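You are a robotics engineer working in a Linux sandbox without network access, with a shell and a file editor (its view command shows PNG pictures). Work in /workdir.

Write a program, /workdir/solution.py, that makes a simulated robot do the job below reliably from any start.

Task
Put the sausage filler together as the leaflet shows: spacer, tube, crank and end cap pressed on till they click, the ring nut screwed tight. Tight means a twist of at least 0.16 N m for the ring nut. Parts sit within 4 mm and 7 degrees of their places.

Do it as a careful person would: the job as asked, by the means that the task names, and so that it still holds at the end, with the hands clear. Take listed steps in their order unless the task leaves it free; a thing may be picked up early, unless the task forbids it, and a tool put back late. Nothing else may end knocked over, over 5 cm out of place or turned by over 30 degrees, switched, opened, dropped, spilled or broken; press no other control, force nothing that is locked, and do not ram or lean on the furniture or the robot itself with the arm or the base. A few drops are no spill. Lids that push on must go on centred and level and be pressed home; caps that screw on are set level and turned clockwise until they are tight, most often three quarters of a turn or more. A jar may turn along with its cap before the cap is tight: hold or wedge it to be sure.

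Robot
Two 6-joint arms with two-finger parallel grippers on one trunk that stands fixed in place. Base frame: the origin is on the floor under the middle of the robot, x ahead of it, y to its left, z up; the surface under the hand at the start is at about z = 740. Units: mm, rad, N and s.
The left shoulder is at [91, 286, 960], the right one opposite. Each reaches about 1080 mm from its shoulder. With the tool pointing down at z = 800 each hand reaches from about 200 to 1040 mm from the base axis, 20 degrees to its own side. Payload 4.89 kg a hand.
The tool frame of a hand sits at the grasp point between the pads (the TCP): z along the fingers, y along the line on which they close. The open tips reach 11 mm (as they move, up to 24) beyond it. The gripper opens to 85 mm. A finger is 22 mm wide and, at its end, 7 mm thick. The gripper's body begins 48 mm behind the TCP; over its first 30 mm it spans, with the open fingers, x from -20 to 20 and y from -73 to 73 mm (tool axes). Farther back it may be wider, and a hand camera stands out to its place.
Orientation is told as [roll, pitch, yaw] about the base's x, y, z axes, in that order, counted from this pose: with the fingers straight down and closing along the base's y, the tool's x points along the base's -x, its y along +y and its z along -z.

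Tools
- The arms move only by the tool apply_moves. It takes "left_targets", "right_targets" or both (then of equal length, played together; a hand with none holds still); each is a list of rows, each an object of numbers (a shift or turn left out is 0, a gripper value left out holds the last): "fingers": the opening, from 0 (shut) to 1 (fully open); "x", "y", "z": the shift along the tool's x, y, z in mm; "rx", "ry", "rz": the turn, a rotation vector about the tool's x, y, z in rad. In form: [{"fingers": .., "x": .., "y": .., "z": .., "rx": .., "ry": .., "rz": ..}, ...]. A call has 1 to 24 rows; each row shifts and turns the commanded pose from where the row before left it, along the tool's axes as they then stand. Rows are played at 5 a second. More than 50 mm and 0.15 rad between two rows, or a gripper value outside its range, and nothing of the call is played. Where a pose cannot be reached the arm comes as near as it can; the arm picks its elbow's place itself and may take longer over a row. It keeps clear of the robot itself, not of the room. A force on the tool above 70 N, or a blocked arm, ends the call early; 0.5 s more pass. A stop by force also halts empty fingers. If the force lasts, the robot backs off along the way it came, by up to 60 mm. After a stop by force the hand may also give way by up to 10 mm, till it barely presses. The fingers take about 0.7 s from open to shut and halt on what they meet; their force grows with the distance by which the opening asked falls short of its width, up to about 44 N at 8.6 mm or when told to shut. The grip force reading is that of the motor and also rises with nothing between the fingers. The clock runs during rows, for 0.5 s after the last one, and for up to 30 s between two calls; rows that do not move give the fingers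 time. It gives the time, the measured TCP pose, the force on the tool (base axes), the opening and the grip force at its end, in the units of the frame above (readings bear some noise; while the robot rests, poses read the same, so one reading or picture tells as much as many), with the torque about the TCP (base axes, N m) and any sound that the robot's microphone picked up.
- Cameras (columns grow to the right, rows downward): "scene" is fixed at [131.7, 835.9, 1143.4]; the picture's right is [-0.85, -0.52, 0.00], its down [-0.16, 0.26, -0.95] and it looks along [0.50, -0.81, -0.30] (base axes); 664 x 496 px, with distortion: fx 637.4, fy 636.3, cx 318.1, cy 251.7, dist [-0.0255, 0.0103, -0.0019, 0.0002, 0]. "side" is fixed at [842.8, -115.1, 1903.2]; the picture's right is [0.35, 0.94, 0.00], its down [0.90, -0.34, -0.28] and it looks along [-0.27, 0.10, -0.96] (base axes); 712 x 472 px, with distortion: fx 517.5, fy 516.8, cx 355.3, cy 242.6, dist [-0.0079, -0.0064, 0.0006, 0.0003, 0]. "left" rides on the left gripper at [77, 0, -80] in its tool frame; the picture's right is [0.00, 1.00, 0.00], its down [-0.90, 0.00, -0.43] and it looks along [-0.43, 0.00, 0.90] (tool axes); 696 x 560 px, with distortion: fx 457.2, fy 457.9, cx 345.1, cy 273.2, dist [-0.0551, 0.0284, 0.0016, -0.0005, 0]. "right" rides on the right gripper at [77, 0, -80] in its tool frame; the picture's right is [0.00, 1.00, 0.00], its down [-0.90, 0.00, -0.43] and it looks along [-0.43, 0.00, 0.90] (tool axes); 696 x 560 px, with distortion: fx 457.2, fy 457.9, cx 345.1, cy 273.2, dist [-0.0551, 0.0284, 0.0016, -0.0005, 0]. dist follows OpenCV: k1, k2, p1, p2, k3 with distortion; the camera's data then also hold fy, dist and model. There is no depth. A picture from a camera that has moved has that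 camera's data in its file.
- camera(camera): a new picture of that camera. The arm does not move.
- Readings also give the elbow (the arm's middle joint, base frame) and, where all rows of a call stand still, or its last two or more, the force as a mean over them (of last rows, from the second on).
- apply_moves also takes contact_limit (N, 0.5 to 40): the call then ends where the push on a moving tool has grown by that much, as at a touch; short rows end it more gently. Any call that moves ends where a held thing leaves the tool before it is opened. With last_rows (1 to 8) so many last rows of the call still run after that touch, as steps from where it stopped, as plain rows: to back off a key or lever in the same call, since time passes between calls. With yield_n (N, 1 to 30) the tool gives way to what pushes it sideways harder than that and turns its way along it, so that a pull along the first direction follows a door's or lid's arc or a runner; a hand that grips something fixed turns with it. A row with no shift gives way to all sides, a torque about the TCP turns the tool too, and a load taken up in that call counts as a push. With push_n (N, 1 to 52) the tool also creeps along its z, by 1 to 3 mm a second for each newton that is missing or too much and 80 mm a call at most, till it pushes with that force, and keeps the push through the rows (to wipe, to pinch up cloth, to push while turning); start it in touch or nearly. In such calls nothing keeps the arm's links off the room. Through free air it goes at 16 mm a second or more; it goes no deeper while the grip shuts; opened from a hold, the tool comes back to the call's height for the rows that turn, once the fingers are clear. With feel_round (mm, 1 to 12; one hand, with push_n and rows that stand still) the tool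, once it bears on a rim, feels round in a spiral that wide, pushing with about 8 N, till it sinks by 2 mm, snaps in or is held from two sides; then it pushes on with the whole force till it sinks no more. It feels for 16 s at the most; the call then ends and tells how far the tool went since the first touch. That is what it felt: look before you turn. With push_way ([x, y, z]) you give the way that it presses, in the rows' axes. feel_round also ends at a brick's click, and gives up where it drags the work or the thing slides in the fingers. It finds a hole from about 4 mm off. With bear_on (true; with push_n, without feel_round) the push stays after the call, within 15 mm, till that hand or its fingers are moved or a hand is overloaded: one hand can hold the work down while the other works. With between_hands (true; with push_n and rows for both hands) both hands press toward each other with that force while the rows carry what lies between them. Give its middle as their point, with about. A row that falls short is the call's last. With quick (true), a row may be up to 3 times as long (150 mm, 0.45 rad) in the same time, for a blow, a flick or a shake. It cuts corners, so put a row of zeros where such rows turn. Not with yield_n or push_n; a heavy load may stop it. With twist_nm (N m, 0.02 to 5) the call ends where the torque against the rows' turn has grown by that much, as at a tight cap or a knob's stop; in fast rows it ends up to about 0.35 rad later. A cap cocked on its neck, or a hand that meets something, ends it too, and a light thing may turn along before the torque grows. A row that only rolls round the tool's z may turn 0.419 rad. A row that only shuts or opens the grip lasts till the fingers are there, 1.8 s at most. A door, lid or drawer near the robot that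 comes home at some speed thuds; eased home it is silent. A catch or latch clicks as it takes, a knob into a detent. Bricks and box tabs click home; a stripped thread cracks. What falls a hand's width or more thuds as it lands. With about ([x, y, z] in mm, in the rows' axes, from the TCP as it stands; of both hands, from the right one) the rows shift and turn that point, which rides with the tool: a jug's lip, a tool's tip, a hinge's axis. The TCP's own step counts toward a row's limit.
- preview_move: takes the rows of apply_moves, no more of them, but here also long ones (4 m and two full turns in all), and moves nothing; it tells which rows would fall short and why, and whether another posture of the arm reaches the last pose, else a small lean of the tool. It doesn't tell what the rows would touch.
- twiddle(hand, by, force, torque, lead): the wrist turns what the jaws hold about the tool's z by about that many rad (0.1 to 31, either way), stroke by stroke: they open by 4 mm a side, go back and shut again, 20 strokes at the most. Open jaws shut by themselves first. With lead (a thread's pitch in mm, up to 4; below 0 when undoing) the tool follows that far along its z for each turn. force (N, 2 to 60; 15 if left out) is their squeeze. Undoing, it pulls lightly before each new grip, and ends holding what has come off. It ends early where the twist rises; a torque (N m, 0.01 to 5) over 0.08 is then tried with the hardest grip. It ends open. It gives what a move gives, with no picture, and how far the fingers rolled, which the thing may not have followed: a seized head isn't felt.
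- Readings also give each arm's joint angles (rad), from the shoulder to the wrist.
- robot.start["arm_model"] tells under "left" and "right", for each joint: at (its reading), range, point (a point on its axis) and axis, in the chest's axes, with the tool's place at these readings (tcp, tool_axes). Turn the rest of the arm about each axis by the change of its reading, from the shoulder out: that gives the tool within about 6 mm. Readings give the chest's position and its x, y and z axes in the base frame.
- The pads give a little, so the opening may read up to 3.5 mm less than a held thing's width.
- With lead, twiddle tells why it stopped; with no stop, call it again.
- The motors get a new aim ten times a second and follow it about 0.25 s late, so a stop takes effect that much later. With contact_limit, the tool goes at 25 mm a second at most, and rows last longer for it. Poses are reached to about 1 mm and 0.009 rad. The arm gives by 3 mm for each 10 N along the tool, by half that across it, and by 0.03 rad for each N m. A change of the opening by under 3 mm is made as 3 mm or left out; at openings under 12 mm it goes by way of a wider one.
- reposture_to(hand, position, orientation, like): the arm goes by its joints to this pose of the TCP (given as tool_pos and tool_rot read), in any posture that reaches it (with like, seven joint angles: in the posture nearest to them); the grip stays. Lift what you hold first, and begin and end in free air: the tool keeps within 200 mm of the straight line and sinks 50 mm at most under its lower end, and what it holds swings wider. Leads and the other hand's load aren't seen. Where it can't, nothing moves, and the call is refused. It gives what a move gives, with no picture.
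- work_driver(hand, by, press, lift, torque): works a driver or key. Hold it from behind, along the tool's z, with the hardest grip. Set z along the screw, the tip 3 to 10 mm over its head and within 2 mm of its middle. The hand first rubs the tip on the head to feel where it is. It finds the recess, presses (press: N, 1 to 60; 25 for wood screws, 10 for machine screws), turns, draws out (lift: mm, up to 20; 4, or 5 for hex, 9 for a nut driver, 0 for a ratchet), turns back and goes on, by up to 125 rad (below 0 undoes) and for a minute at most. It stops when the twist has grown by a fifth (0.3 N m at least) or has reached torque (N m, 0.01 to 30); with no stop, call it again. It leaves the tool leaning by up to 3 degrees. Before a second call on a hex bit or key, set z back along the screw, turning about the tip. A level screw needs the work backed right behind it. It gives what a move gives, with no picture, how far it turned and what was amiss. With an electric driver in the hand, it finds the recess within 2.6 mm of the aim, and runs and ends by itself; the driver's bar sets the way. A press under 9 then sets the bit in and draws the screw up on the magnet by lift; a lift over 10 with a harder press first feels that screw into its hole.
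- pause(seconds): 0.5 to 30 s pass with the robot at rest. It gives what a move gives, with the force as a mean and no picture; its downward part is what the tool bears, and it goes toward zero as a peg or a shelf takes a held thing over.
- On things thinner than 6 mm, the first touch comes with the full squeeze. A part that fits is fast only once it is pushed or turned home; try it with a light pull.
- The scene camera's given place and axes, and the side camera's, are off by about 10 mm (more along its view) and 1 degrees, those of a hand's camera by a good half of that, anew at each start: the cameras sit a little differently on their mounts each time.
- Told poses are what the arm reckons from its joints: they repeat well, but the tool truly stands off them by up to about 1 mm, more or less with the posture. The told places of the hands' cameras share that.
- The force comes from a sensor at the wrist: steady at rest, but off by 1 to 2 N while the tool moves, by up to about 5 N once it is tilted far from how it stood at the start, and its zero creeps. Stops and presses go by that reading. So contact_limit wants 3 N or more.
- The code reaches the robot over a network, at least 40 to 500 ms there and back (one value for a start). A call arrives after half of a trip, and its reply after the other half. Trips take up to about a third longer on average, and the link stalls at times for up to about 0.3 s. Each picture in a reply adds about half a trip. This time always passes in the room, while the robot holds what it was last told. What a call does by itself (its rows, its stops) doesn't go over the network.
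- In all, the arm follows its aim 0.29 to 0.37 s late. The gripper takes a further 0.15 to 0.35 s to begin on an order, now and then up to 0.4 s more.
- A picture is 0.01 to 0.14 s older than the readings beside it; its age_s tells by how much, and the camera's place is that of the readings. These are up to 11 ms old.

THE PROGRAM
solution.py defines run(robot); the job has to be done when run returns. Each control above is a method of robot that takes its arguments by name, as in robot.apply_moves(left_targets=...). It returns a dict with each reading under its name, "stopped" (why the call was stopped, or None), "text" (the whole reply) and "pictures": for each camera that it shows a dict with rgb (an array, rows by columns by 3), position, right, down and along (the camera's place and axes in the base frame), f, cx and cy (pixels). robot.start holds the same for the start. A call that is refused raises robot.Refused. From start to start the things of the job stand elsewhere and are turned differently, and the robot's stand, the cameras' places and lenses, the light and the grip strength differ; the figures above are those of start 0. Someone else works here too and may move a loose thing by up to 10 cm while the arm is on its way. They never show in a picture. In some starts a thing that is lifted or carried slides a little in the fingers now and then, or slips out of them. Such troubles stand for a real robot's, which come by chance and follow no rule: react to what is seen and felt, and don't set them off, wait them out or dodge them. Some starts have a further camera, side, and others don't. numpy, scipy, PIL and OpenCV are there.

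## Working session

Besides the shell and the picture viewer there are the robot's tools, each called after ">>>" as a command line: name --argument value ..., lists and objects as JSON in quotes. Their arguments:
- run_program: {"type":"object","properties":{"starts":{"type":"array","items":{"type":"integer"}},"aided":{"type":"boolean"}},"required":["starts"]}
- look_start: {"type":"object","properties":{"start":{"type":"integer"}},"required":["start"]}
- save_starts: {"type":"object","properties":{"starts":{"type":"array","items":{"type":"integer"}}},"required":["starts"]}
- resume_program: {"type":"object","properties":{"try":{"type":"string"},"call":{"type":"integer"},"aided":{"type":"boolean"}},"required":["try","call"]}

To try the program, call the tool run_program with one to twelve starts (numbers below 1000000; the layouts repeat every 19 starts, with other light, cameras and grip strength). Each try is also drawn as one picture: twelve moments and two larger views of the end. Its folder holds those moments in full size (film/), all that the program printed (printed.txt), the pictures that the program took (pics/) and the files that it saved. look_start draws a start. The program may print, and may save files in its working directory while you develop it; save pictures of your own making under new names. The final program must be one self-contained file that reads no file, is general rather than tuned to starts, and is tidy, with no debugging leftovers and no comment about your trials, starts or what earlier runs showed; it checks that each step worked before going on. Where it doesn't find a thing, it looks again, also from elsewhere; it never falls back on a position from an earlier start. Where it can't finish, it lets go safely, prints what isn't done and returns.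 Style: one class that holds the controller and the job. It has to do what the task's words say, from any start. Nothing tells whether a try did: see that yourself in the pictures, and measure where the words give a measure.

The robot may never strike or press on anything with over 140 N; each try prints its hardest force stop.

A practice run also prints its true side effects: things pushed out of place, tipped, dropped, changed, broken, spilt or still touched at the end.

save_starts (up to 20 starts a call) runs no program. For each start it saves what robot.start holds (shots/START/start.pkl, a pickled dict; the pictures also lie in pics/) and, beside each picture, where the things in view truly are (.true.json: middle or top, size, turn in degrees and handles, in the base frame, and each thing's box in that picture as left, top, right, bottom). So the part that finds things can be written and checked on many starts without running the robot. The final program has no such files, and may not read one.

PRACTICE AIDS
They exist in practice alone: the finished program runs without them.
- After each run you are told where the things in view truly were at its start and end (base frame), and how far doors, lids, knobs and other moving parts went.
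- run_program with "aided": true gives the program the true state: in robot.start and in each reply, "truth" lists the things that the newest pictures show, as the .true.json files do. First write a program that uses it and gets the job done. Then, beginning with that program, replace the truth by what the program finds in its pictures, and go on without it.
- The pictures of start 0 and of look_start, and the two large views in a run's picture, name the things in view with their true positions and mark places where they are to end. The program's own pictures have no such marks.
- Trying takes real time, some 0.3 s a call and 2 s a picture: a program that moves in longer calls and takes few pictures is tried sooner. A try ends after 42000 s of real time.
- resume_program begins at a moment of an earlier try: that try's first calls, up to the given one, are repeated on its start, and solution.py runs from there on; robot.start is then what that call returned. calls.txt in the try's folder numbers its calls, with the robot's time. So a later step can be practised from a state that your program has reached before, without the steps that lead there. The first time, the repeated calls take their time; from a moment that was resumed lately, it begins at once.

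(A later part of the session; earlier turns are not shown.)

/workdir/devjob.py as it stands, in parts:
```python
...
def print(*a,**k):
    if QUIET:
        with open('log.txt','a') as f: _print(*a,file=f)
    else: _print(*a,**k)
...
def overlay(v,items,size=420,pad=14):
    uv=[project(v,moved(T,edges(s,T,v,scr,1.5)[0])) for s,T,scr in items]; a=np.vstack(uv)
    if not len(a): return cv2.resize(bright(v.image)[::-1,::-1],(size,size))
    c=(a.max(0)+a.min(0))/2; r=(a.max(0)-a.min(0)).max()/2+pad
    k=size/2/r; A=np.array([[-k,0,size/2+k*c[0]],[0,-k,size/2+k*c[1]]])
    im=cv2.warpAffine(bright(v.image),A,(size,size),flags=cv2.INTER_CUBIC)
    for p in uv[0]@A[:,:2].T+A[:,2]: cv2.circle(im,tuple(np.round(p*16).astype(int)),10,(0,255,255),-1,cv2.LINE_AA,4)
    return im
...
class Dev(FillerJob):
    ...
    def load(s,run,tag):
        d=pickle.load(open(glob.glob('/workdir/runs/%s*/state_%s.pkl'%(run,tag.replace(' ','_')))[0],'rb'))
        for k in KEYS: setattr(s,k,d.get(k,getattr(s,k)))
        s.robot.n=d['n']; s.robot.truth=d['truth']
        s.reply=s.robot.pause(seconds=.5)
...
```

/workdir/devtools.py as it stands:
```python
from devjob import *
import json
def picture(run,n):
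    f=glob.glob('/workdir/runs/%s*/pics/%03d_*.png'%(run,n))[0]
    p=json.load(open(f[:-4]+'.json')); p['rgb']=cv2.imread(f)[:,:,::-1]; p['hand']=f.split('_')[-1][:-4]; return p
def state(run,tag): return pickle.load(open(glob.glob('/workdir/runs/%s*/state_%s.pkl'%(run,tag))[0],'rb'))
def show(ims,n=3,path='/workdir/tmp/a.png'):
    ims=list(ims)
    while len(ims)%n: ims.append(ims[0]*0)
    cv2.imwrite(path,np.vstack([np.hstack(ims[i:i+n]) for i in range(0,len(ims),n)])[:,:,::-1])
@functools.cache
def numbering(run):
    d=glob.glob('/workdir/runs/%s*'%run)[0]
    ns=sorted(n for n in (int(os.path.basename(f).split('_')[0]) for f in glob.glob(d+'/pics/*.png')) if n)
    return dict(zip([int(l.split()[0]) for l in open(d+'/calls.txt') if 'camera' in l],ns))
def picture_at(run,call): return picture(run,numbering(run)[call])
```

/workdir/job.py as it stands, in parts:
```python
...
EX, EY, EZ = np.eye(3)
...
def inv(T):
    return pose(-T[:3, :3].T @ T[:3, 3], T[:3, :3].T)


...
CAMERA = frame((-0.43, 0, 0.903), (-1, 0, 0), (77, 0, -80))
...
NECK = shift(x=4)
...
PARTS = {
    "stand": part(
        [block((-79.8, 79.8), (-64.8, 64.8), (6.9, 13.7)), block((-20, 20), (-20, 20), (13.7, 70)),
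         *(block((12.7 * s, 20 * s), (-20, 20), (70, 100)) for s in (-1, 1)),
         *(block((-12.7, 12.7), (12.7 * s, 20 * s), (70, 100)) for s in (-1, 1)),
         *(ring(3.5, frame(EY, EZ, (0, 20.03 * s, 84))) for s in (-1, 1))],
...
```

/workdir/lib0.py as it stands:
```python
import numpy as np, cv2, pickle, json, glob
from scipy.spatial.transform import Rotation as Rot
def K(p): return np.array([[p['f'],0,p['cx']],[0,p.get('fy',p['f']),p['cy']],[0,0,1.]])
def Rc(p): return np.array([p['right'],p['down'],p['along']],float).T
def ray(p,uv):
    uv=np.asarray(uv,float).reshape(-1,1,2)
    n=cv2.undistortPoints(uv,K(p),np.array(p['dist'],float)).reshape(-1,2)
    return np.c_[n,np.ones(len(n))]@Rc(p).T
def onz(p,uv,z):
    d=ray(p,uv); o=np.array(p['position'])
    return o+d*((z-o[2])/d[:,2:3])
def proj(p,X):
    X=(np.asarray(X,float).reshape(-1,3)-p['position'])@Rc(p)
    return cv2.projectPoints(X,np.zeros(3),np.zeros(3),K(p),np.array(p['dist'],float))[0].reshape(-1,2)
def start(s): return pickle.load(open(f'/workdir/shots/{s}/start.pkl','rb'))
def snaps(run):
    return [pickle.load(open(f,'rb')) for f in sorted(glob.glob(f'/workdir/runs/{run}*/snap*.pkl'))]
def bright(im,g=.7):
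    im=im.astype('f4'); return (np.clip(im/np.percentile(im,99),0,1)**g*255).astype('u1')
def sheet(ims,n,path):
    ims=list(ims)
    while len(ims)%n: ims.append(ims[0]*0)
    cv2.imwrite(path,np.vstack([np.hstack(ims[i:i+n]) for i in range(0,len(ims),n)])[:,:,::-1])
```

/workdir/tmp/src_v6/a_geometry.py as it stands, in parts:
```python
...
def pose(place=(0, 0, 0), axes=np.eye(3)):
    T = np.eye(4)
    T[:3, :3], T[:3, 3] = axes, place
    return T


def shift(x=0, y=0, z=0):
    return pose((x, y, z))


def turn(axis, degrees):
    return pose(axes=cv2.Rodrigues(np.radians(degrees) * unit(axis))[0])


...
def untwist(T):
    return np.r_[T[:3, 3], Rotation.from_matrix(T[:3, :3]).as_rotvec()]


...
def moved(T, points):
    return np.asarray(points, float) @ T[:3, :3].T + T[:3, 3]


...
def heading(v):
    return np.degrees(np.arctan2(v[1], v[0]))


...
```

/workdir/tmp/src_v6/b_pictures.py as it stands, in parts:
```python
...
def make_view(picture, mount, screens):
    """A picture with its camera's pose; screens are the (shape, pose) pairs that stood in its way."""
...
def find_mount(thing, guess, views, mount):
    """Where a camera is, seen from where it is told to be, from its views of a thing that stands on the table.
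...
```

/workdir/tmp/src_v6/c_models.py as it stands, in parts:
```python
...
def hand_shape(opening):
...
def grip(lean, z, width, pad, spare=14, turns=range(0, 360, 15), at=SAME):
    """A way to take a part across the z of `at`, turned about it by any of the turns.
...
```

>>> resume_program --try "074_start135" --call 103 --aided true

```text
start 135: the program ran to its end; ended at 210 s after 3 calls; force stops 0; side effects: sf barrel is still touched; picture: runs/075_start135/film.png
truly, at the start (base frame, mm): filler stand middle [793.0, 40.0, 790.0], turned 9.0 degrees; filler barrel middle [852.0, -189.0, 807.0], turned -90.0 degrees; lock pin middle [654.0, 286.0, 763.0], turned -87.0 degrees; feed auger middle [849.0, 347.0, 767.0], turned 3.0 degrees; thrust collar middle [693.0, -424.0, 745.0], turned 66.0 degrees; feed hopper middle [817.0, -334.0, 768.0], turned 174.0 degrees; meat pusher middle [789.0, -194.0, 789.0], turned -85.0 degrees; star spacer middle [728.0, 393.0, 752.0], turned -157.0 degrees; sausage tube middle [614.0, 339.0, 761.0], turned 175.0 degrees; ring nut middle [716.0, 516.0, 755.0], turned 127.0 degrees; hand crank middle [709.0, -194.0, 756.0], turned 89.0 degrees; end cap middle [729.0, -325.0, 753.0], turned 19.0 degrees; orange tray middle [761.0, -242.0, 755.0], turned -92.0 degrees; green tray middle [744.0, 351.0, 754.0], turned -87.0 degrees
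truly, at the end (base frame, mm): filler stand middle [660.0, 9.0, 790.0], turned -90.0 degrees; filler barrel middle [659.0, 12.0, 903.0], turned -91.0 degrees; lock pin middle [654.0, 286.0, 763.0], turned -87.0 degrees; feed auger middle [849.0, 347.0, 767.0], turned 3.0 degrees; thrust collar middle [693.0, -424.0, 745.0], turned 66.0 degrees; feed hopper middle [817.0, -334.0, 768.0], turned 174.0 degrees; meat pusher middle [789.0, -194.0, 789.0], turned -85.0 degrees; star spacer middle [728.0, 393.0, 752.0], turned -157.0 degrees; sausage tube middle [614.0, 339.0, 761.0], turned 175.0 degrees; ring nut middle [716.0, 516.0, 755.0], turned 127.0 degrees; hand crank middle [709.0, -194.0, 756.0], turned 89.0 degrees; end cap middle [729.0, -325.0, 753.0], turned 19.0 degrees; orange tray middle [761.0, -242.0, 755.0], turned -92.0 degrees; green tray middle [744.0, 351.0, 754.0], turned -87.0 degrees; sausage filler leaflet middle [1068.0, 23.0, 873.0], turned -95.0 degrees
t: 209.2
left_tool_pos: [500.6, 399.8, 1020.9]
left_tool_rot: [-0.002, 0.001, -0.002]
left_wrist_force: [0.0, -0.3, -0.4]
left_mean force: [-0.03, -0.28, 0.03]
left_torque: [0.06, 0.01, 0.0]
left_gripper_width: 85.2
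left_finger_force: 0.1
left_joint angles: [-0.264, -0.124, 0.0, 2.002, 1.876, 1.571, -0.265]
left_elbow: [11.1, 398.9, 1382.1]
right_tool_pos: [658.9, -0.1, 952.6]
right_tool_rot: [0.0, 0.839, -1.583]
right_wrist_force: [-1.3, -1.4, -1.6]
right_mean force: [-1.27, -1.51, -1.71]
right_torque: [-0.1, -0.16, -0.1]
right_gripper_width: 39.6
right_finger_force: 49.5
right_joint angles: [0.173, 0.531, 0.0, 1.674, 2.403, 0.75, 1.841]
right_elbow: [270.8, -375.9, 1327.2]
chest position: [0.2, -0.0, 960.1]
chest axes: [[1.0, 0.0, -0.0001], [0.0, 1.0, 0.0], [0.0001, 0.0, 1.0]]
right {'name': 'filler stand', 'centre': [660.0, 9.0, 790.0], 'size': [160.0, 130.0, 100.0], 'yaw': -90.0, 'tilt': 0, 'foot_top_z': [740.0, 840.0]}
right {'name': 'filler barrel', 'centre': [659.0, 12.0, 903.0], 'size': [126.0, 46.0, 88.0], 'yaw': -91.0, 'tilt': 85, 'foot_top_z': [836.0, 969.0]}
right lock pin
right feed auger
right thrust collar
right feed hopper
right meat pusher
right star spacer
right sausage tube
right ring nut
right hand crank
right end cap
right orange tray
right green tray
right sausage filler leaflet
scene {'name': 'filler stand', 'centre': [660.0, 9.0, 790.0], 'size': [160.0, 130.0, 100.0], 'yaw': -90.0, 'tilt': 0, 'foot_top_z': [740.0, 840.0]}
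scene {'name': 'filler barrel', 'centre': [659.0, 12.0, 903.0], 'size': [126.0, 46.0, 88.0], 'yaw': -91.0, 'tilt': 85, 'foot_top_z': [836.0, 969.0]}
scene lock pin
scene feed auger
scene thrust collar
scene feed hopper
scene meat pusher
scene star spacer
scene sausage tube
scene ring nut
scene hand crank
scene end cap
scene orange tray
scene green tray
scene sausage filler leaflet
```

```bash
cd /workdir && cp tmp/final_v6.py solution.py && cat src/b_pictures.py && cat tmp/t1.py && ./py tmp/t1.py 074_start135 55 130
```

```text
# ---------------------------------------------------------------- pictures

def make_view(picture, mount, screens):
    """A picture with its camera's pose; screens are the (shape, pose) pairs that stood in its way."""
    axes = np.array([picture[key] for key in ("right", "down", "along")]).T
    told = pose(picture["position"], Rotation.from_matrix(axes).as_matrix())
    rgb = np.asarray(picture["rgb"], np.float32)
    image = cv2.GaussianBlur(rgb * float(150 / max(np.percentile(rgb, 90), 1)), (0, 0), 0.7)
    return Data(told=told, eye=told @ mount, image=image, screens=screens, maps=None, levels=None,
                f=np.array([picture["f"], picture["fy"]]), dist=np.array(picture["dist"], float),
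                centre=np.array([picture["cx"], picture["cy"]]), size=np.array(rgb.shape[1::-1]))


def to_pixels(view, points):
    """Pixels of points that are given in the camera's frame."""
    z = np.maximum(points[..., 2], 1.0)
    x, y = np.clip(points[..., 0] / z, -1.5, 1.5), np.clip(points[..., 1] / z, -1.5, 1.5)
    k1, k2, p1, p2, _ = view.dist
    r2 = x * x + y * y
    gain = 1 + r2 * (k1 + k2 * r2)
    return np.stack([x * gain + 2 * p1 * x * y + p2 * (r2 + 2 * x * x),
                     y * gain + 2 * p2 * x * y + p1 * (r2 + 2 * y * y)], -1) * view.f + view.centre


def project(view, points):
    return to_pixels(view, moved(inv(view.eye), points))


def sample(image, pixels):
    pixels = pixels.astype(np.float32)
    return cv2.remap(image, pixels[..., 0], pixels[..., 1], cv2.INTER_LINEAR, borderMode=cv2.BORDER_REPLICATE)


def in_sight(view, points, screens):
    """Which of the points (base frame) lie in the picture and behind no screen."""
    pixels, eye = project(view, points), view.eye[:3, 3]
    seen = np.all((pixels > 4) & (pixels < view.size - 5), 1)
    rays = unit(points - eye)
    for thing, T in [*view.screens, *screens]:
        near = seen & (length(np.cross(rays, moved(T, thing.middle) - eye)) < thing.radius)
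        for solid in thing.bulk if near.any() else ():
            seen[near] &= ~hidden_by(solid, moved(inv(T), points[near]), moved(inv(T), eye))
    return seen


def outline(thing, eye, step):
    return [np.vstack(run) for run in zip(*(solid_edges(solid, eye, step) for solid in thing.solids))]


def edges(thing, T, view, screens=(), step=2.0):
    """Edge points and tangents (in the thing's frame) that the view shows of a thing at pose T."""
    points, tangents = outline(thing, moved(inv(T), view.eye[:3, 3]), step)
    seen = in_sight(view, moved(T, points), [(thing, T), *screens])
    return points[seen], tangents[seen]


def pixel_normals(view, T, points, tangents):
    """Pixels of a thing's edge points, the edges' normals there, and how little each is foreshortened."""
    pixels = project(view, moved(T, points))
    along = project(view, moved(T, points + 0.1 * tangents)) - pixels
    full = 0.1 * view.f[0] / length(moved(T, points) - view.eye[:3, 3])
    return pixels, unit(along)[:, ::-1] * (1, -1), np.minimum(length(along) / full, 1)


def clearness(slope, brightness):
    """From 0 for grain or shading to 1 for a plain edge."""
    level = (slope / (2.5 + 0.025 * brightness)) ** 3
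    return level / (1 + level)


def find_edges(view, pixels, normals, reach):
    """For each point the offset (px) along its normal to the likeliest edge, and that edge's clearness."""
    offsets = np.arange(-np.ceil(reach) - 1, np.ceil(reach) + 1.1, 0.5)
    line = pixels[:, None] + offsets[:, None] * normals[:, None]
    side = (normals[:, ::-1] * (1, -1))[:, None]
    profile = sum(sample(view.image, line + k * side) for k in (-1.5, 0, 1.5)) / 3
    slope = length(profile[:, 2:] - profile[:, :-2])
    before, here, after = slope[:, :-2], slope[:, 1:-1], slope[:, 2:]
    clear = clearness(here, profile[:, 2:-2].mean(2)) * ((here >= before) & (here > after))
    where = offsets[2:-2] + 0.25 * (before - after) / np.minimum(before - 2 * here + after, -1e-6)
    best = np.argmax(clear * here ** 0.3 * np.exp(-0.5 * (offsets[2:-2] / (0.7 * reach)) ** 2), 1)
    rows = np.arange(len(best))
    return np.clip(where[rows, best], -reach - 1, reach + 1), clear[rows, best]


def edge_field(image):
    """For each pixel: how clear an edge runs through it, and the direction (rad) of that edge's normal."""
    gx, gy = (cv2.Sobel(image, cv2.CV_32F, *order, scale=1 / 8) for order in ((1, 0), (0, 1)))
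    xx, xy, yy = (cv2.GaussianBlur(np.sum(a * b, 2), (0, 0), 0.8) for a, b in ((gx, gx), (gx, gy), (gy, gy)))
    slope = np.sqrt(np.hypot(xx - yy, 2 * xy))
    clear = clearness(slope, image.mean(2)) * np.minimum(slope / (cv2.blur(slope, (7, 7)) + 0.1), 1.5) / 1.5
    return clear, np.arctan2(2 * xy, xx - yy) / 2


def edge_maps(image):
    """For each of eight directions of the normal: how clear an edge runs through or near each pixel."""
    clear, way = edge_field(image)
    return np.array([cv2.GaussianBlur(cv2.dilate(clear * np.maximum(np.cos(2 * way - k * np.pi / 4), 0) ** 2,
                                                 np.ones((3, 3))), (0, 0), 1) for k in range(8)], np.float16)


def direction_bins(normals):
    return np.round(np.arctan2(normals[:, 1], normals[:, 0]) * 8 / np.pi).astype(int) % 8


def peaks(scores, count, apart):
    """The (row, column) places of the highest local maxima."""
    scores = np.asarray(scores, np.float32)
    places = np.argwhere(scores >= cv2.dilate(scores, np.ones((2 * apart + 1,) * 2)))
    return places[np.argsort(-scores[tuple(places.T)])[:count]]


def fit(thing, guess, views, pivot, spread, screens=()):
    """The pose near a guess at which a thing's edges suit the views best, and the share of them that is seen there.

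    spread tells how far the guess may be off: three shifts along and three turns about the axes of the pivot. The
    thing may also look a little bigger or smaller than its model, so that its size counts for little as a distance.
    """
    sigma = np.r_[spread[:3], np.radians(spread[3:]), min(0.008, 0.25 / thing.radius)]

    def posed(x):
        return pivot @ twist(x[:6] * sigma[:6]) @ inv(pivot) @ guess

    def swollen(x):
        gain = x[6] * sigma[6]
        return posed(x) @ pose(-gain * thing.middle, (1 + gain) * np.eye(3))

    def slopes(view, x, points):
        pixels = project(view, moved(swollen(x), points))
        return np.stack([project(view, moved(swollen(x + d), points)) - pixels for d in 1e-3 * np.eye(7)], -1) * 1e3

    def first_tries(view):
        points, tangents = edges(thing, guess, view, screens, max(2.0, thing.radius / 25))
        if len(points) < 10:
            return []
        if view.maps is None:
            view.maps = edge_maps(view.image)
        pixels, normals, _ = pixel_normals(view, guess, points, tangents)
        gain = slopes(view, np.zeros(7), points).mean(0)
        du, dv = (np.linspace(-reach, reach, min(int(reach) + 1, 45) | 1) for reach in 3 * length(gain))
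        u, v = (np.clip(pixels[:, i, None] + d + 0.5, 0, view.size[i] - 1).astype(int) for i, d in enumerate((du, dv)))
        scores = view.maps[direction_bins(normals)[:, None, None], v[:, :, None], u[:, None, :]].mean(0, float)
        return [np.linalg.pinv(gain) @ (du[j], dv[i]) for i, j in peaks(scores, 2, 2)]

    def refined(x):
        for i, reach in enumerate((8, 6, 4, 3, 2.5, 2, 1.5, 1.5)):
            if i in (0, 4):
                outlines = [(view, *edges(thing, posed(x), view, screens)) for view in views]
            normal, pull, shares = np.eye(7), -x, []
            for view, points, tangents in (each for each in outlines if len(each[1]) > 10):
                pixels, normals, weights = pixel_normals(view, swollen(x), points, tangents)
                offsets, clear = find_edges(view, pixels, normals, reach)
                J = np.einsum("nk,nkj->nj", normals, slopes(view, x, points))
                trust = weights * clear / (1 + (offsets / (0.6 * reach)) ** 2) * 25 / (100 + weights.sum())
                normal, pull = normal + J.T @ (J * trust[:, None]), pull + J.T @ (trust * offsets)
                shares.append(np.sum(weights * clear * np.exp(-0.5 * (offsets / 1.2) ** 2)) / (weights.sum() + 5))
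            x = x + np.linalg.solve(normal, pull)
        return x, shares or [0.0]

    x, shares = max((refined(x) for x in [np.zeros(7), *first_tries(views[-1])]),
                    key=lambda result: np.mean(result[1]) - 0.004 * result[0] @ result[0])
    return Data(pose=posed(x), swollen=swollen(x), share=np.mean(shares), least=min(shares))


def find_mount(thing, guess, views, mount):
    """Where a camera is, seen from where it is told to be, from its views of a thing that stands on the table.

    Gives that mount, the thing's pose, and how many of the views bear them out.
    """
    level = shift(*guess[:2, 3], TABLE) @ turn(EZ, heading(guess[:, 0]))
    x = np.zeros(12)

    def misses(x):
        fix, T = mount @ twist(x[:6]), level @ twist(x[6:])
        rows = [weight * (to_pixels(view, moved(inv(view.told @ fix) @ T, points)) - pixels).ravel()
                for view, points, pixels, weight in seen]
        return np.concatenate([*rows, x / (6, 6, 6, 0.015, 0.015, 0.015, 30, 30, 0.7, 0.002, 0.002, 0.2)])

    for spread in (8, 8, 4, 4, 2):
        T, seen = level @ twist(x[6:]), []
        for view in views:
            view.eye = view.told @ mount @ twist(x[:6])
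            found = fit(thing, T, [view], T @ shift(*thing.middle), spread * np.array([1, 1, 1, 0.2, 0.2, 0.3]))
            if found.share > 0.5:
                points = edges(thing, found.pose, view)[0]
                weight = 5 * found.share ** 3 / np.sqrt(len(points))
                seen.append((view, points, project(view, moved(found.swollen, points)), weight))
        x = least_squares(misses, x, x_scale="jac").x
    return mount @ twist(x[:6]), level @ twist(x[6:]), len(seen)


def lettering(thing, T, line, views):
    """How much the brightness flickers along a line of points on a thing."""
    flicker = []
    for view in views:
        seen = in_sight(view, moved(T, line), [(thing, T)])
        green = np.log(sample(view.image, project(view, moved(T, line))[None])[0, :, 1] + 20)
        flicker += list(np.abs(np.diff(green))[seen[1:] & seen[:-1]])
    return np.sum(flicker) / (len(flicker) + 1)


# ---------------------------------------------------------------- searching the table

CELL = 2.5
LAYER = 4
MARGIN = 90    # cells round a chart that only serve the outlines of things near its border


def level_edges(view):
    """A picture of the view's edges, taken as level: vectors at twice their normals' headings; then colour, weight."""
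    clear, way = edge_field(view.image)
    x, y = np.meshgrid(*((np.arange(n) - c) / f for n, c, f in zip(view.size, view.centre, view.f)))
    across = np.tensordot(view.eye[:3, :3], [np.cos(way), np.sin(way), -np.cos(way) * x - np.sin(way) * y], 1)
    twice = 2 * np.radians(heading(across))
    image = np.dstack([clear * np.cos(twice), clear * np.sin(twice), np.log(view.image + 8), np.ones_like(way)])
    return cv2.GaussianBlur(image.astype(np.float32), (0, 0), 1.8).astype(np.float16)


def uncovered(view, things):
    """1 for the pixels that show none of the things, else 0."""
    free = np.pad(np.ones(view.size[::-1] - 2, np.float32), 1)
    for thing, T in things:
        for solid in thing.solids:
            points = moved(inv(view.eye) @ T, solid_edges(changed(solid, soft=()), 1e4 * EZ, 6.0)[0])
            if np.any(points[:, 2] > 20):
                corners = cv2.convexHull(to_pixels(view, points[points[:, 2] > 20]).astype(np.int32))
                cv2.fillConvexPoly(free, corners, 0)
    return cv2.erode(free, np.ones((11, 11)))


def make_chart(views, low, high, known):
    """What the views agree on over a rectangle of the table, known things left out: layer(k) holds it k layers up."""
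    for view in views:
        view.levels = level_edges(view) if view.levels is None else view.levels
    images = [view.levels * uncovered(view, [*view.screens, *known])[..., None] for view in views]
    x, y = (np.arange(a - MARGIN * CELL, b + MARGIN * CELL, CELL) for a, b in zip(low, high))
    few = np.stack(np.meshgrid(x[2::5], y[2::5], TABLE, indexing="ij"), -1)[:, :, 0]

    @functools.cache
    def layer(k):
        total = sum(sample(image, cv2.resize(project(view, few + k * LAYER * EZ), None, fx=5, fy=5))
                    for view, image in zip(views, images))
        return np.moveaxis(total[..., :5] / np.maximum(total[..., 5:], (1.5, 1.5, 0.01, 0.01, 0.01)), 2, 0).astype("f4")

    return Data(layer=layer, low=np.array(low), size=np.array(few.shape[:2]) * 5 - 2 * MARGIN)


def search(chart, thing, rest):
    """The three poses on the chart at which a thing is likeliest to lie on this rest, each with its score."""
    @functools.cache
    def tinted(k):
        return np.clip(np.tensordot(thing.tint[:3], chart.layer(k)[2:], 1) - thing.tint[3], -0.3, 0.3) - 0.3

    eye = moved(inv(rest), (1, 2, 2000))
    points, tangents = outline(thing, eye, max(4.0, thing.radius / 14))
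    hidden = np.any([hidden_by(solid, points, eye) for solid in thing.bulk], 0)
    points, tangents = moved(rest, points), tangents @ rest[:3, :3].T
    shown = ~hidden & (np.abs(tangents[:, 2]) < 0.75)
    level = 1 - tangents[shown, 2] ** 2
    total = np.sum(1 - tangents[~hidden, 2] ** 2) + 3
    span = 360 if abs(rest[2, 2]) < 0.99 else thing.period
    best, yaws = np.full(chart.size, -np.inf), np.zeros(chart.size)
    for yaw in np.arange(-span / 2, span / 2 + 0.1, 360 / thing.radius):
        cells = np.round(moved(turn(EZ, yaw), points[shown]) / (CELL, CELL, LAYER)).astype(int) + (MARGIN, MARGIN, 0)
        twice = 2 * np.radians(yaw + heading(tangents[shown].T))
        scores = np.zeros(chart.size, np.float32)
        for (a, b, k), (cos, sin) in zip(cells.tolist(), (level * [np.cos(twice), np.sin(twice)]).T.tolist()):
            window = np.s_[a:a + chart.size[0], b:b + chart.size[1]]
            scores -= cos * chart.layer(k)[0][window] + sin * chart.layer(k)[1][window]
            if thing.tint:
                scores += 0.5 * tinted(k)[window]
        scores /= total
        best, yaws = np.maximum(best, scores), np.where(scores > best, yaw, yaws)
    return [(shift(*(chart.low + CELL * cell), TABLE) @ turn(EZ, yaws[tuple(cell)]) @ rest, best[tuple(cell)])
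            for cell in peaks(best, 3, 3)]


from devtools import *
run=sys.argv[1]; a,b=map(int,sys.argv[2:4])
for call,n in numbering(run).items():
    if a<=call<=b:
        p=picture(run,n); print(call,n,p['hand'][0],np.round(p['position']),np.round(p['along'],2))
64 81 l [ 524.   10. 1024.] [ 0.5  -0.   -0.87]
66 84 l [ 575. -135.  990.] [ 0.32  0.56 -0.77]
68 86 l [ 674.  -71. 1016.] [-0.06  0.33 -0.94]
70 88 l [ 640.    9. 1020.] [ 0.09  0.   -1.  ]
72 91 l [577. 154. 990.] [ 0.32 -0.56 -0.77]
74 93 l [ 674.   90. 1015.] [-0.06 -0.34 -0.94]
77 97 r [ 524.   11. 1024.] [ 0.5  -0.   -0.86]
79 99 r [ 576. -135.  990.] [ 0.32  0.56 -0.76]
81 102 r [ 673.  -71. 1016.] [-0.06  0.34 -0.94]
83 104 r [ 639.   10. 1019.] [ 0.09 -0.   -1.  ]
85 106 r [576. 155. 990.] [ 0.32 -0.56 -0.76]
87 109 r [ 674.   90. 1016.] [-0.06 -0.34 -0.94]
89 111 r [ 735. -125.  984.] [ 0.54 -0.28 -0.8 ]
92 115 r [ 851. -240. 1002.] [ 0.01  0.37 -0.93]
98 122 r [ 562.   54. 1035.] [ 0.54 -0.27 -0.8 ]
100 124 r [ 659.  -60. 1059.] [ 0.    0.36 -0.93]
124 151 r [ 563.   52. 1036.] [ 0.54 -0.26 -0.8 ]
126 153 r [ 658.  -63. 1058.] [ 0.01  0.38 -0.92]
```

```bash
cd /workdir && cat > tmp/b135.py <<'EOF'
from devtools import *
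run='074_start135'
p0=picture(run,0) if False else None
f=glob.glob('/workdir/runs/%s/pics/000_right.png'%run); print(f)
def pic(n): return picture(run,n)
views=[make_view(pic(n),SAME,[]) for n in (97,99,102,104,106,109)]
stand=shift(660,9,TABLE)@turn(EZ,-90)
mount=SAME
for it in range(2):
    mount,T,k=find_mount(PARTS['stand'],stand,views,mount)
    print(untwist(mount)[:3],np.degrees(untwist(mount)[3:]),T[:3,3],heading(T[:,0]),k)
pickle.dump((mount,T),open('tmp/m135.pkl','wb'))
part=PARTS['barrel']
g=[g for lean in (47,) for g in grip(lean,50,40,(0,15),24,range(0,360,30),NECK)]
for n in (122,124,151,153,179):
    v=make_view(pic(n),mount,[])
    tool=v.told@inv(CAMERA)
    v.screens=[(hand_shape(39.6),tool)]
    if n==122 or n==124: pass
    best=[]
    for gi,gg in enumerate(g):
        best.append(fit(part,tool@inv(gg.tool),[v],pose(moved(tool@inv(gg.tool),gg.point),tool[:3,:3]),(1,.7,1,1.5,3,1.5)).share if n==122 else 0)
    if n==122: gg=g[int(np.argmax(best))]; print(np.round(best,2))
    T0=tool@inv(gg.tool); pivot=pose(moved(T0,gg.point),tool[:3,:3])
    print('pic',n)
    for sag in (-9,-6,-3,0,3,6,9):
        guess=pivot@turn(EY,sag)@inv(pivot)@T0
        f=fit(part,guess,[v],pivot,(1,.7,1,1.5,3,1.5))
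        d=untwist(inv(pivot)@f.pose@inv(T0)@pivot)
        print('  ',sag,'%.3f'%f.share,d[:3],np.degrees(d[3:]))
EOF
./py tmp/b135.py
```

```text
['/workdir/runs/074_start135/pics/000_right.png']
  fit001 stand share 0.70 d [ 4.02 -0.03 -6.85] [-1.03 -0.23 -0.41] mid [659.97   4.98 783.15] swell -0.000 0.2s
  fit002 stand share 0.64 d [ 1.39  3.4  -5.21] [-1.08 -0.34 -0.49] mid [663.4    7.61 784.79] swell -0.000 0.2s
  fit003 stand share 0.75 d [-2.31  4.15 -8.24] [-0.22 -1.06 -0.69] mid [664.15  11.31 781.76] swell -0.000 0.1s
  fit004 stand share 0.81 d [ 3.72 -1.09 -9.37] [-0.72  0.05 -0.75] mid [658.91   5.28 780.63] swell -0.000 0.1s
  fit005 stand share 0.60 d [ 2.55 -3.02 -7.52] [-0.2   0.74  0.43] mid [656.98   6.45 782.48] swell -0.000 0.1s
  fit006 stand share 0.81 d [-0.45 -4.61 -9.58] [ 0.16  0.64 -0.69] mid [655.39   9.45 780.42] swell -0.000 0.1s
  fit007 stand share 0.73 d [ 0.26  0.52 -0.39] [ 0.06 -0.15 -0.01] mid [660.33   9.44 788.05] swell -0.000 0.1s
  fit008 stand share 0.75 d [-0.6   0.72 -0.84] [-0.04  0.33 -0.14] mid [660.54  10.29 787.59] swell -0.000 0.1s
  fit009 stand share 0.75 d [-0.33  0.09 -0.02] [-0.18 -0.19 -0.1 ] mid [659.91  10.03 788.42] swell -0.000 0.1s
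  fit010 stand share 0.86 d [-0.11  0.27 -1.57] [ 0.12  0.22 -0.14] mid [660.09   9.8  786.87] swell -0.000 0.1s
  fit011 stand share 0.69 d [ 0.96  0.65 -1.65] [ 0.05 -0.19 -0.03] mid [660.46   8.73 786.79] swell -0.000 0.1s
  fit012 stand share 0.81 d [ 0.46  0.   -1.21] [-0.07 -0.05 -0.06] mid [659.82   9.24 787.23] swell -0.000 0.1s
  fit013 stand share 0.73 d [ 0.23 -0.15  0.25] [-0.02 -0.14  0.11] mid [659.81   9.55 789.1 ] swell 0.000 0.1s
  fit014 stand share 0.75 d [ 0.2   0.09 -0.11] [-0.05  0.18 -0.07] mid [660.05   9.57 788.74] swell -0.000 0.1s
  fit015 stand share 0.75 d [ 0.17 -0.04  0.98] [-0.15 -0.24 -0.02] mid [659.92   9.6  789.83] swell 0.000 0.1s
  fit016 stand share 0.86 d [-0.11  0.1  -0.49] [ 0.06  0.16 -0.04] mid [660.06   9.88 788.36] swell -0.000 0.1s
  fit017 stand share 0.69 d [ 0.25  0.11 -0.88] [-0.01 -0.18  0.04] mid [660.07   9.53 787.97] swell -0.000 0.1s
  fit018 stand share 0.81 d [ 0.12 -0.   -0.18] [-0.09 -0.05  0.02] mid [659.96   9.65 788.68] swell -0.000 0.1s
  fit019 stand share 0.73 d [ 0.24 -0.2   0.32] [-0.01 -0.16  0.09] mid [659.77   9.54 789.18] swell 0.000 0.1s
  fit020 stand share 0.75 d [ 0.22  0.07 -0.09] [-0.05  0.18 -0.08] mid [660.04   9.55 788.77] swell 0.000 0.1s
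  fit021 stand share 0.75 d [ 0.19 -0.04  1.02] [-0.15 -0.24 -0.02] mid [659.92   9.59 789.88] swell 0.000 0.1s
  fit022 stand share 0.86 d [-0.1   0.09 -0.45] [ 0.06  0.16 -0.04] mid [660.06   9.88 788.41] swell -0.000 0.1s
  fit023 stand share 0.70 d [ 0.22  0.09 -0.84] [-0.01 -0.19  0.05] mid [660.06   9.56 788.01] swell -0.000 0.1s
  fit024 stand share 0.81 d [ 0.11 -0.01 -0.14] [-0.09 -0.06  0.02] mid [659.96   9.67 788.72] swell -0.000 0.1s
  fit025 stand share 0.74 d [ 0.12  0.07 -0.15] [-0.01 -0.02  0.1 ] mid [660.03   9.66 788.7 ] swell -0.000 0.1s
  fit026 stand share 0.75 d [ 0.19  0.09 -0.14] [-0.05  0.08 -0.07] mid [660.06   9.59 788.71] swell -0.000 0.1s
  fit027 stand share 0.75 d [ 0.17 -0.04  0.88] [-0.1  -0.16 -0.01] mid [659.93   9.61 789.73] swell 0.000 0.1s
  fit028 stand share 0.86 d [-0.1   0.09 -0.37] [ 0.04  0.12 -0.04] mid [660.06   9.88 788.48] swell -0.000 0.1s
  fit029 stand share 0.69 d [ 0.14  0.06 -0.76] [-0.02 -0.12  0.06] mid [660.03   9.63 788.1 ] swell -0.000 0.1s
  fit030 stand share 0.81 d [ 0.12 -0.01 -0.14] [-0.07 -0.05  0.02] mid [659.95   9.66 788.72] swell -0.000 0.1s
[ 4.68 -1.61 -8.35] [-0.81 -0.05 -0.38] [659.95   9.76 738.85] -90.38366855219834 6
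  fit031 stand share 0.73 d [-0.54 -0.17 -0.83] [-0.03 -0.2  -0.16] mid [659.83   9.54 789.17] swell -0.000 0.1s
  fit032 stand share 0.75 d [-0.48 -0.   -1.12] [-0.08  0.23 -0.44] mid [660.     9.48 788.88] swell -0.000 0.1s
  fit033 stand share 0.74 d [-0.11 -0.07 -0.6 ] [-0.23  0.31 -0.38] mid [659.93   9.11 789.4 ] swell -0.000 0.1s
  fit034 stand share 0.86 d [-0.87  0.05 -1.56] [ 0.03  0.14 -0.42] mid [660.05   9.87 788.44] swell -0.000 0.1s
  fit035 stand share 0.70 d [-0.54  0.05 -1.98] [-0.04 -0.26 -0.33] mid [660.05   9.54 788.02] swell -0.000 0.1s
  fit036 stand share 0.81 d [-0.68 -0.04 -1.24] [-0.14 -0.11 -0.36] mid [659.96   9.68 788.76] swell -0.000 0.1s
  fit037 stand share 0.73 d [ 0.17 -0.28  0.54] [-0.05 -0.23  0.09] mid [659.74   9.49 789.41] swell 0.000 0.1s
  fit038 stand share 0.75 d [0.2  0.02 0.15] [-0.06  0.15 -0.09] mid [660.04   9.46 789.01] swell 0.000 0.1s
  fit039 stand share 0.74 d [ 0.47 -0.05  0.65] [-0.17  0.23 -0.03] mid [659.97   9.19 789.52] swell 0.000 0.1s
  fit040 stand share 0.86 d [-0.16  0.14 -0.31] [ 0.01  0.16 -0.07] mid [660.17   9.81 788.55] swell -0.000 0.1s
  fit041 stand share 0.70 d [ 0.14 -0.01 -0.72] [-0.03 -0.21  0.01] mid [660.01   9.52 788.15] swell -0.000 0.1s
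  fit042 stand share 0.81 d [ 0.03 -0.14  0.04] [-0.06 -0.04 -0.  ] mid [659.89   9.63 788.9 ] swell 0.000 0.1s
  fit043 stand share 0.73 d [ 0.13 -0.19  0.37] [-0.06 -0.16  0.1 ] mid [659.83   9.52 789.23] swell 0.000 0.1s
  fit044 stand share 0.75 d [0.17 0.04 0.12] [-0.06  0.11 -0.07] mid [660.06   9.48 788.97] swell 0.000 0.1s
  fit045 stand share 0.74 d [ 0.44 -0.05  0.59] [-0.15  0.2  -0.02] mid [659.97   9.21 789.45] swell 0.000 0.1s
  fit046 stand share 0.86 d [-0.16  0.15 -0.29] [ 0.01  0.15 -0.06] mid [660.17   9.81 788.57] swell -0.000 0.1s
  fit047 stand share 0.70 d [ 0.07 -0.02 -0.67] [-0.03 -0.18  0.06] mid [660.     9.58 788.19] swell -0.000 0.1s
  fit048 stand share 0.81 d [ 0.03 -0.13  0.04] [-0.05 -0.04  0.01] mid [659.89   9.62 788.9 ] swell 0.000 0.1s
  fit049 stand share 0.73 d [ 0.14 -0.19  0.38] [-0.05 -0.16  0.1 ] mid [659.83   9.52 789.23] swell 0.000 0.1s
  fit050 stand share 0.75 d [0.17 0.04 0.13] [-0.05  0.11 -0.07] mid [660.06   9.48 788.98] swell 0.000 0.1s
  fit051 stand share 0.74 d [ 0.44 -0.04  0.6 ] [-0.15  0.21 -0.02] mid [659.98   9.22 789.45] swell 0.000 0.1s
  fit052 stand share 0.86 d [-0.15  0.15 -0.28] [ 0.02  0.15 -0.06] mid [660.17   9.8  788.57] swell -0.000 0.1s
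  fit053 stand share 0.69 d [ 0.11 -0.02 -0.67] [-0.03 -0.19  0.04] mid [660.     9.55 788.18] swell -0.000 0.1s
  fit054 stand share 0.81 d [ 0.03 -0.14  0.05] [-0.05 -0.05  0.01] mid [659.88   9.62 788.9 ] swell 0.000 0.1s
  fit055 stand share 0.74 d [ 0.03  0.09 -0.09] [-0.04 -0.03  0.12] mid [660.11   9.63 788.77] swell -0.000 0.1s
  fit056 stand share 0.75 d [0.14 0.05 0.07] [-0.04  0.06 -0.06] mid [660.07   9.51 788.93] swell 0.000 0.1s
  fit057 stand share 0.73 d [ 0.37 -0.05  0.45] [-0.11  0.12 -0.02] mid [659.96   9.28 789.31] swell 0.000 0.1s
  fit058 stand share 0.86 d [-0.15  0.15 -0.21] [ 0.01  0.11 -0.05] mid [660.17   9.81 788.64] swell -0.000 0.1s
  fit059 stand share 0.69 d [ 0.06 -0.04 -0.62] [-0.03 -0.12  0.05] mid [659.98   9.59 788.24] swell -0.000 0.1s
  fit060 stand share 0.81 d [ 0.04 -0.14  0.04] [-0.04 -0.04  0.01] mid [659.88   9.62 788.9 ] swell 0.000 0.1s
[ 4.46 -1.31 -8.56] [-0.76 -0.01 -0.46] [659.98   9.68 738.87] -90.28646567126985 6
[0.83 0.69 0.69 0.8  0.75 0.78 0.83 0.78 0.74 0.8  0.72 0.71]
pic 122
   -9 0.615 [-2.24 -0.01 -2.52] [ 0.44 -7.88  0.12]
   -6 0.690 [-1.98  0.11 -1.84] [-0.08 -5.31 -0.01]
   -3 0.707 [-1.76  0.11 -1.41] [ 0.12 -3.61 -0.11]
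   0 0.829 [-1.1   0.13 -0.62] [-0.09  0.09  0.03]
   3 0.828 [-1.11  0.13 -0.62] [-0.09  0.11  0.03]
   6 0.644 [-0.08  0.17  0.71] [ 0.02  5.95 -0.36]
   9 0.637 [0.67 0.15 1.31] [ 0.22  9.43 -0.59]
pic 124
   -9 0.356 [-0.47  0.46  0.37] [ 0.08 -8.39 -0.01]
   -6 0.387 [-0.14  0.33  0.15] [ 0.19 -5.37  0.13]
   -3 0.669 [-2.81  0.06 -1.68] [ 0.26 -1.3   0.37]
   0 0.682 [-2.37  0.04 -1.07] [0.42 1.42 0.32]
   3 0.665 [-1.99  0.27 -0.76] [-0.68  3.18  0.27]
   6 0.639 [-1.13  0.17 -0.01] [-0.48  7.3   0.6 ]
   9 0.644 [-0.73 -0.    0.29] [0.64 9.1  0.34]
pic 151
   -9 0.324 [-0.36  0.09  0.06] [ 0.2  -8.56  0.39]
   -6 0.348 [-0.14  0.26 -0.12] [ 0.17 -5.58 -0.  ]
   -3 0.355 [0.37 0.32 0.54] [ 0.16 -2.82 -0.04]
   0 0.675 [-2.2   0.18 -1.15] [-0.14  1.6   0.17]
   3 0.672 [-1.82  0.21 -0.79] [ 0.36  3.52 -0.44]
   6 0.661 [-1.07  0.14 -0.14] [-0.1   7.06  0.39]
   9 0.663 [-0.51  0.1   0.26] [-0.04  9.58  0.5 ]
pic 153
   -9 0.352 [-0.28  0.19  0.26] [-0.02 -8.8  -0.16]
   -6 0.391 [-0.07  0.31  0.29] [ 0.15 -5.72  0.25]
   -3 0.671 [-2.75  0.16 -1.57] [-0.   -1.06  0.09]
   0 0.679 [-2.31  0.15 -1.05] [ 0.3   1.42 -0.09]
   3 0.661 [-2.02  0.2  -0.76] [-0.3   2.89  0.24]
   6 0.645 [-1.06  0.19  0.02] [-0.55  7.35  0.59]
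   9 0.631 [-0.41  0.04  0.45] [ 0.26 10.22  0.51]
pic 179
   -9 0.332 [-0.23  0.03 -0.47] [ 0.56 -8.3   0.27]
   -6 0.350 [ 0.    0.11 -0.3 ] [ 0.09 -5.67  0.1 ]
   -3 0.357 [0.18 0.27 0.31] [-0.18 -3.61  0.28]
   0 0.684 [-2.16  0.34 -1.08] [-0.61  1.56 -0.2 ]
   3 0.669 [-1.85  0.21 -0.79] [ 0.06  3.13 -0.15]
   6 0.669 [-1.02  0.12  0.  ] [0.15 7.26 0.23]
   9 0.677 [-0.47  0.19  0.27] [ 0.03  9.41 -0.06]
```

```bash
cd /workdir && cat > tmp/b135b.py <<'EOF'
from devtools import *
import devjob
fit=devjob._fit
run='074_start135'
mount,_=pickle.load(open('tmp/m135.pkl','rb'))
part=PARTS['barrel']
gg=grip(47,50,40,(0,15),24,range(0,360,30),NECK)[0]
ims=[]
for n in (122,124,179):
    v=make_view(picture(run,n),mount,[])
    tool=v.told@inv(CAMERA)
    v.screens=[(hand_shape(39.6),tool)]
    T0=tool@inv(gg.tool); pivot=pose(moved(T0,gg.point),tool[:3,:3])
    print('pic',n)
    res=[]
    for sag in (-12,-8,-4,0,4,8,12):
      for sl in (-4,0,4):
        guess=pivot@turn(EY,sag)@shift(sl,0,sl*0.5)@inv(pivot)@T0
        f=fit(part,guess,[v],pivot,(3,.7,3,1.5,3,1.5))
        d=untwist(inv(pivot)@f.pose@inv(T0)@pivot)
        res.append((f.share,sag,sl,d,f))
    res.sort(key=lambda r:-r[0])
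    for r in res[:6]: print('  %.3f'%r[0],r[1],r[2],r[3][:3],np.degrees(r[3][3:]))
    ims.append(overlay(v,[(part,res[0][4].pose,[])],460))
    f=fit(part,T0,[v],pivot,(1,.7,1,1.5,3,1.5))
    ims.append(overlay(v,[(part,f.pose,[])],460))
show(ims[::2]+ims[1::2],3)
EOF
./py tmp/b135b.py
```

```text
pic 122
  0.827 0 4 [-1.16  0.13 -0.58] [-0.09  0.08  0.03]
  0.826 0 0 [-1.21  0.13 -0.53] [-0.09  0.08  0.02]
  0.824 0 -4 [-1.26  0.13 -0.48] [-0.08  0.08  0.02]
  0.797 4 4 [-1.19  0.13 -0.45] [-0.07  0.44  0.02]
  0.719 -4 0 [-1.8   0.14 -1.48] [-0.19 -3.8   0.01]
  0.714 -4 -4 [-1.85  0.11 -1.42] [ 0.03 -3.75 -0.06]
pic 124
  0.808 4 4 [-2.07  0.16 -0.37] [ 0.38  3.98 -0.27]
  0.807 4 0 [-2.14  0.15 -0.3 ] [ 0.38  3.99 -0.28]
  0.807 4 -4 [-2.21  0.15 -0.24] [ 0.39  3.99 -0.28]
  0.798 8 4 [-2.02  0.16 -0.49] [ 0.4   4.09 -0.27]
  0.710 0 0 [-2.92  0.16 -1.09] [ 0.27 -0.   -0.24]
  0.710 0 -4 [-2.98  0.16 -1.04] [ 0.26 -0.01 -0.21]
pic 179
  0.815 4 -4 [-2.05  0.15 -0.4 ] [ 0.47  3.63 -0.32]
  0.815 8 4 [-1.92  0.15 -0.51] [ 0.47  3.71 -0.3 ]
  0.813 4 0 [-1.98  0.15 -0.47] [ 0.47  3.63 -0.31]
  0.812 4 4 [-1.92  0.15 -0.53] [ 0.47  3.63 -0.31]
  0.715 0 4 [-2.66  0.16 -1.42] [ 0.33 -0.46 -0.25]
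  0.715 0 -4 [-2.8   0.18 -1.25] [ 0.29 -0.39 -0.32]
```

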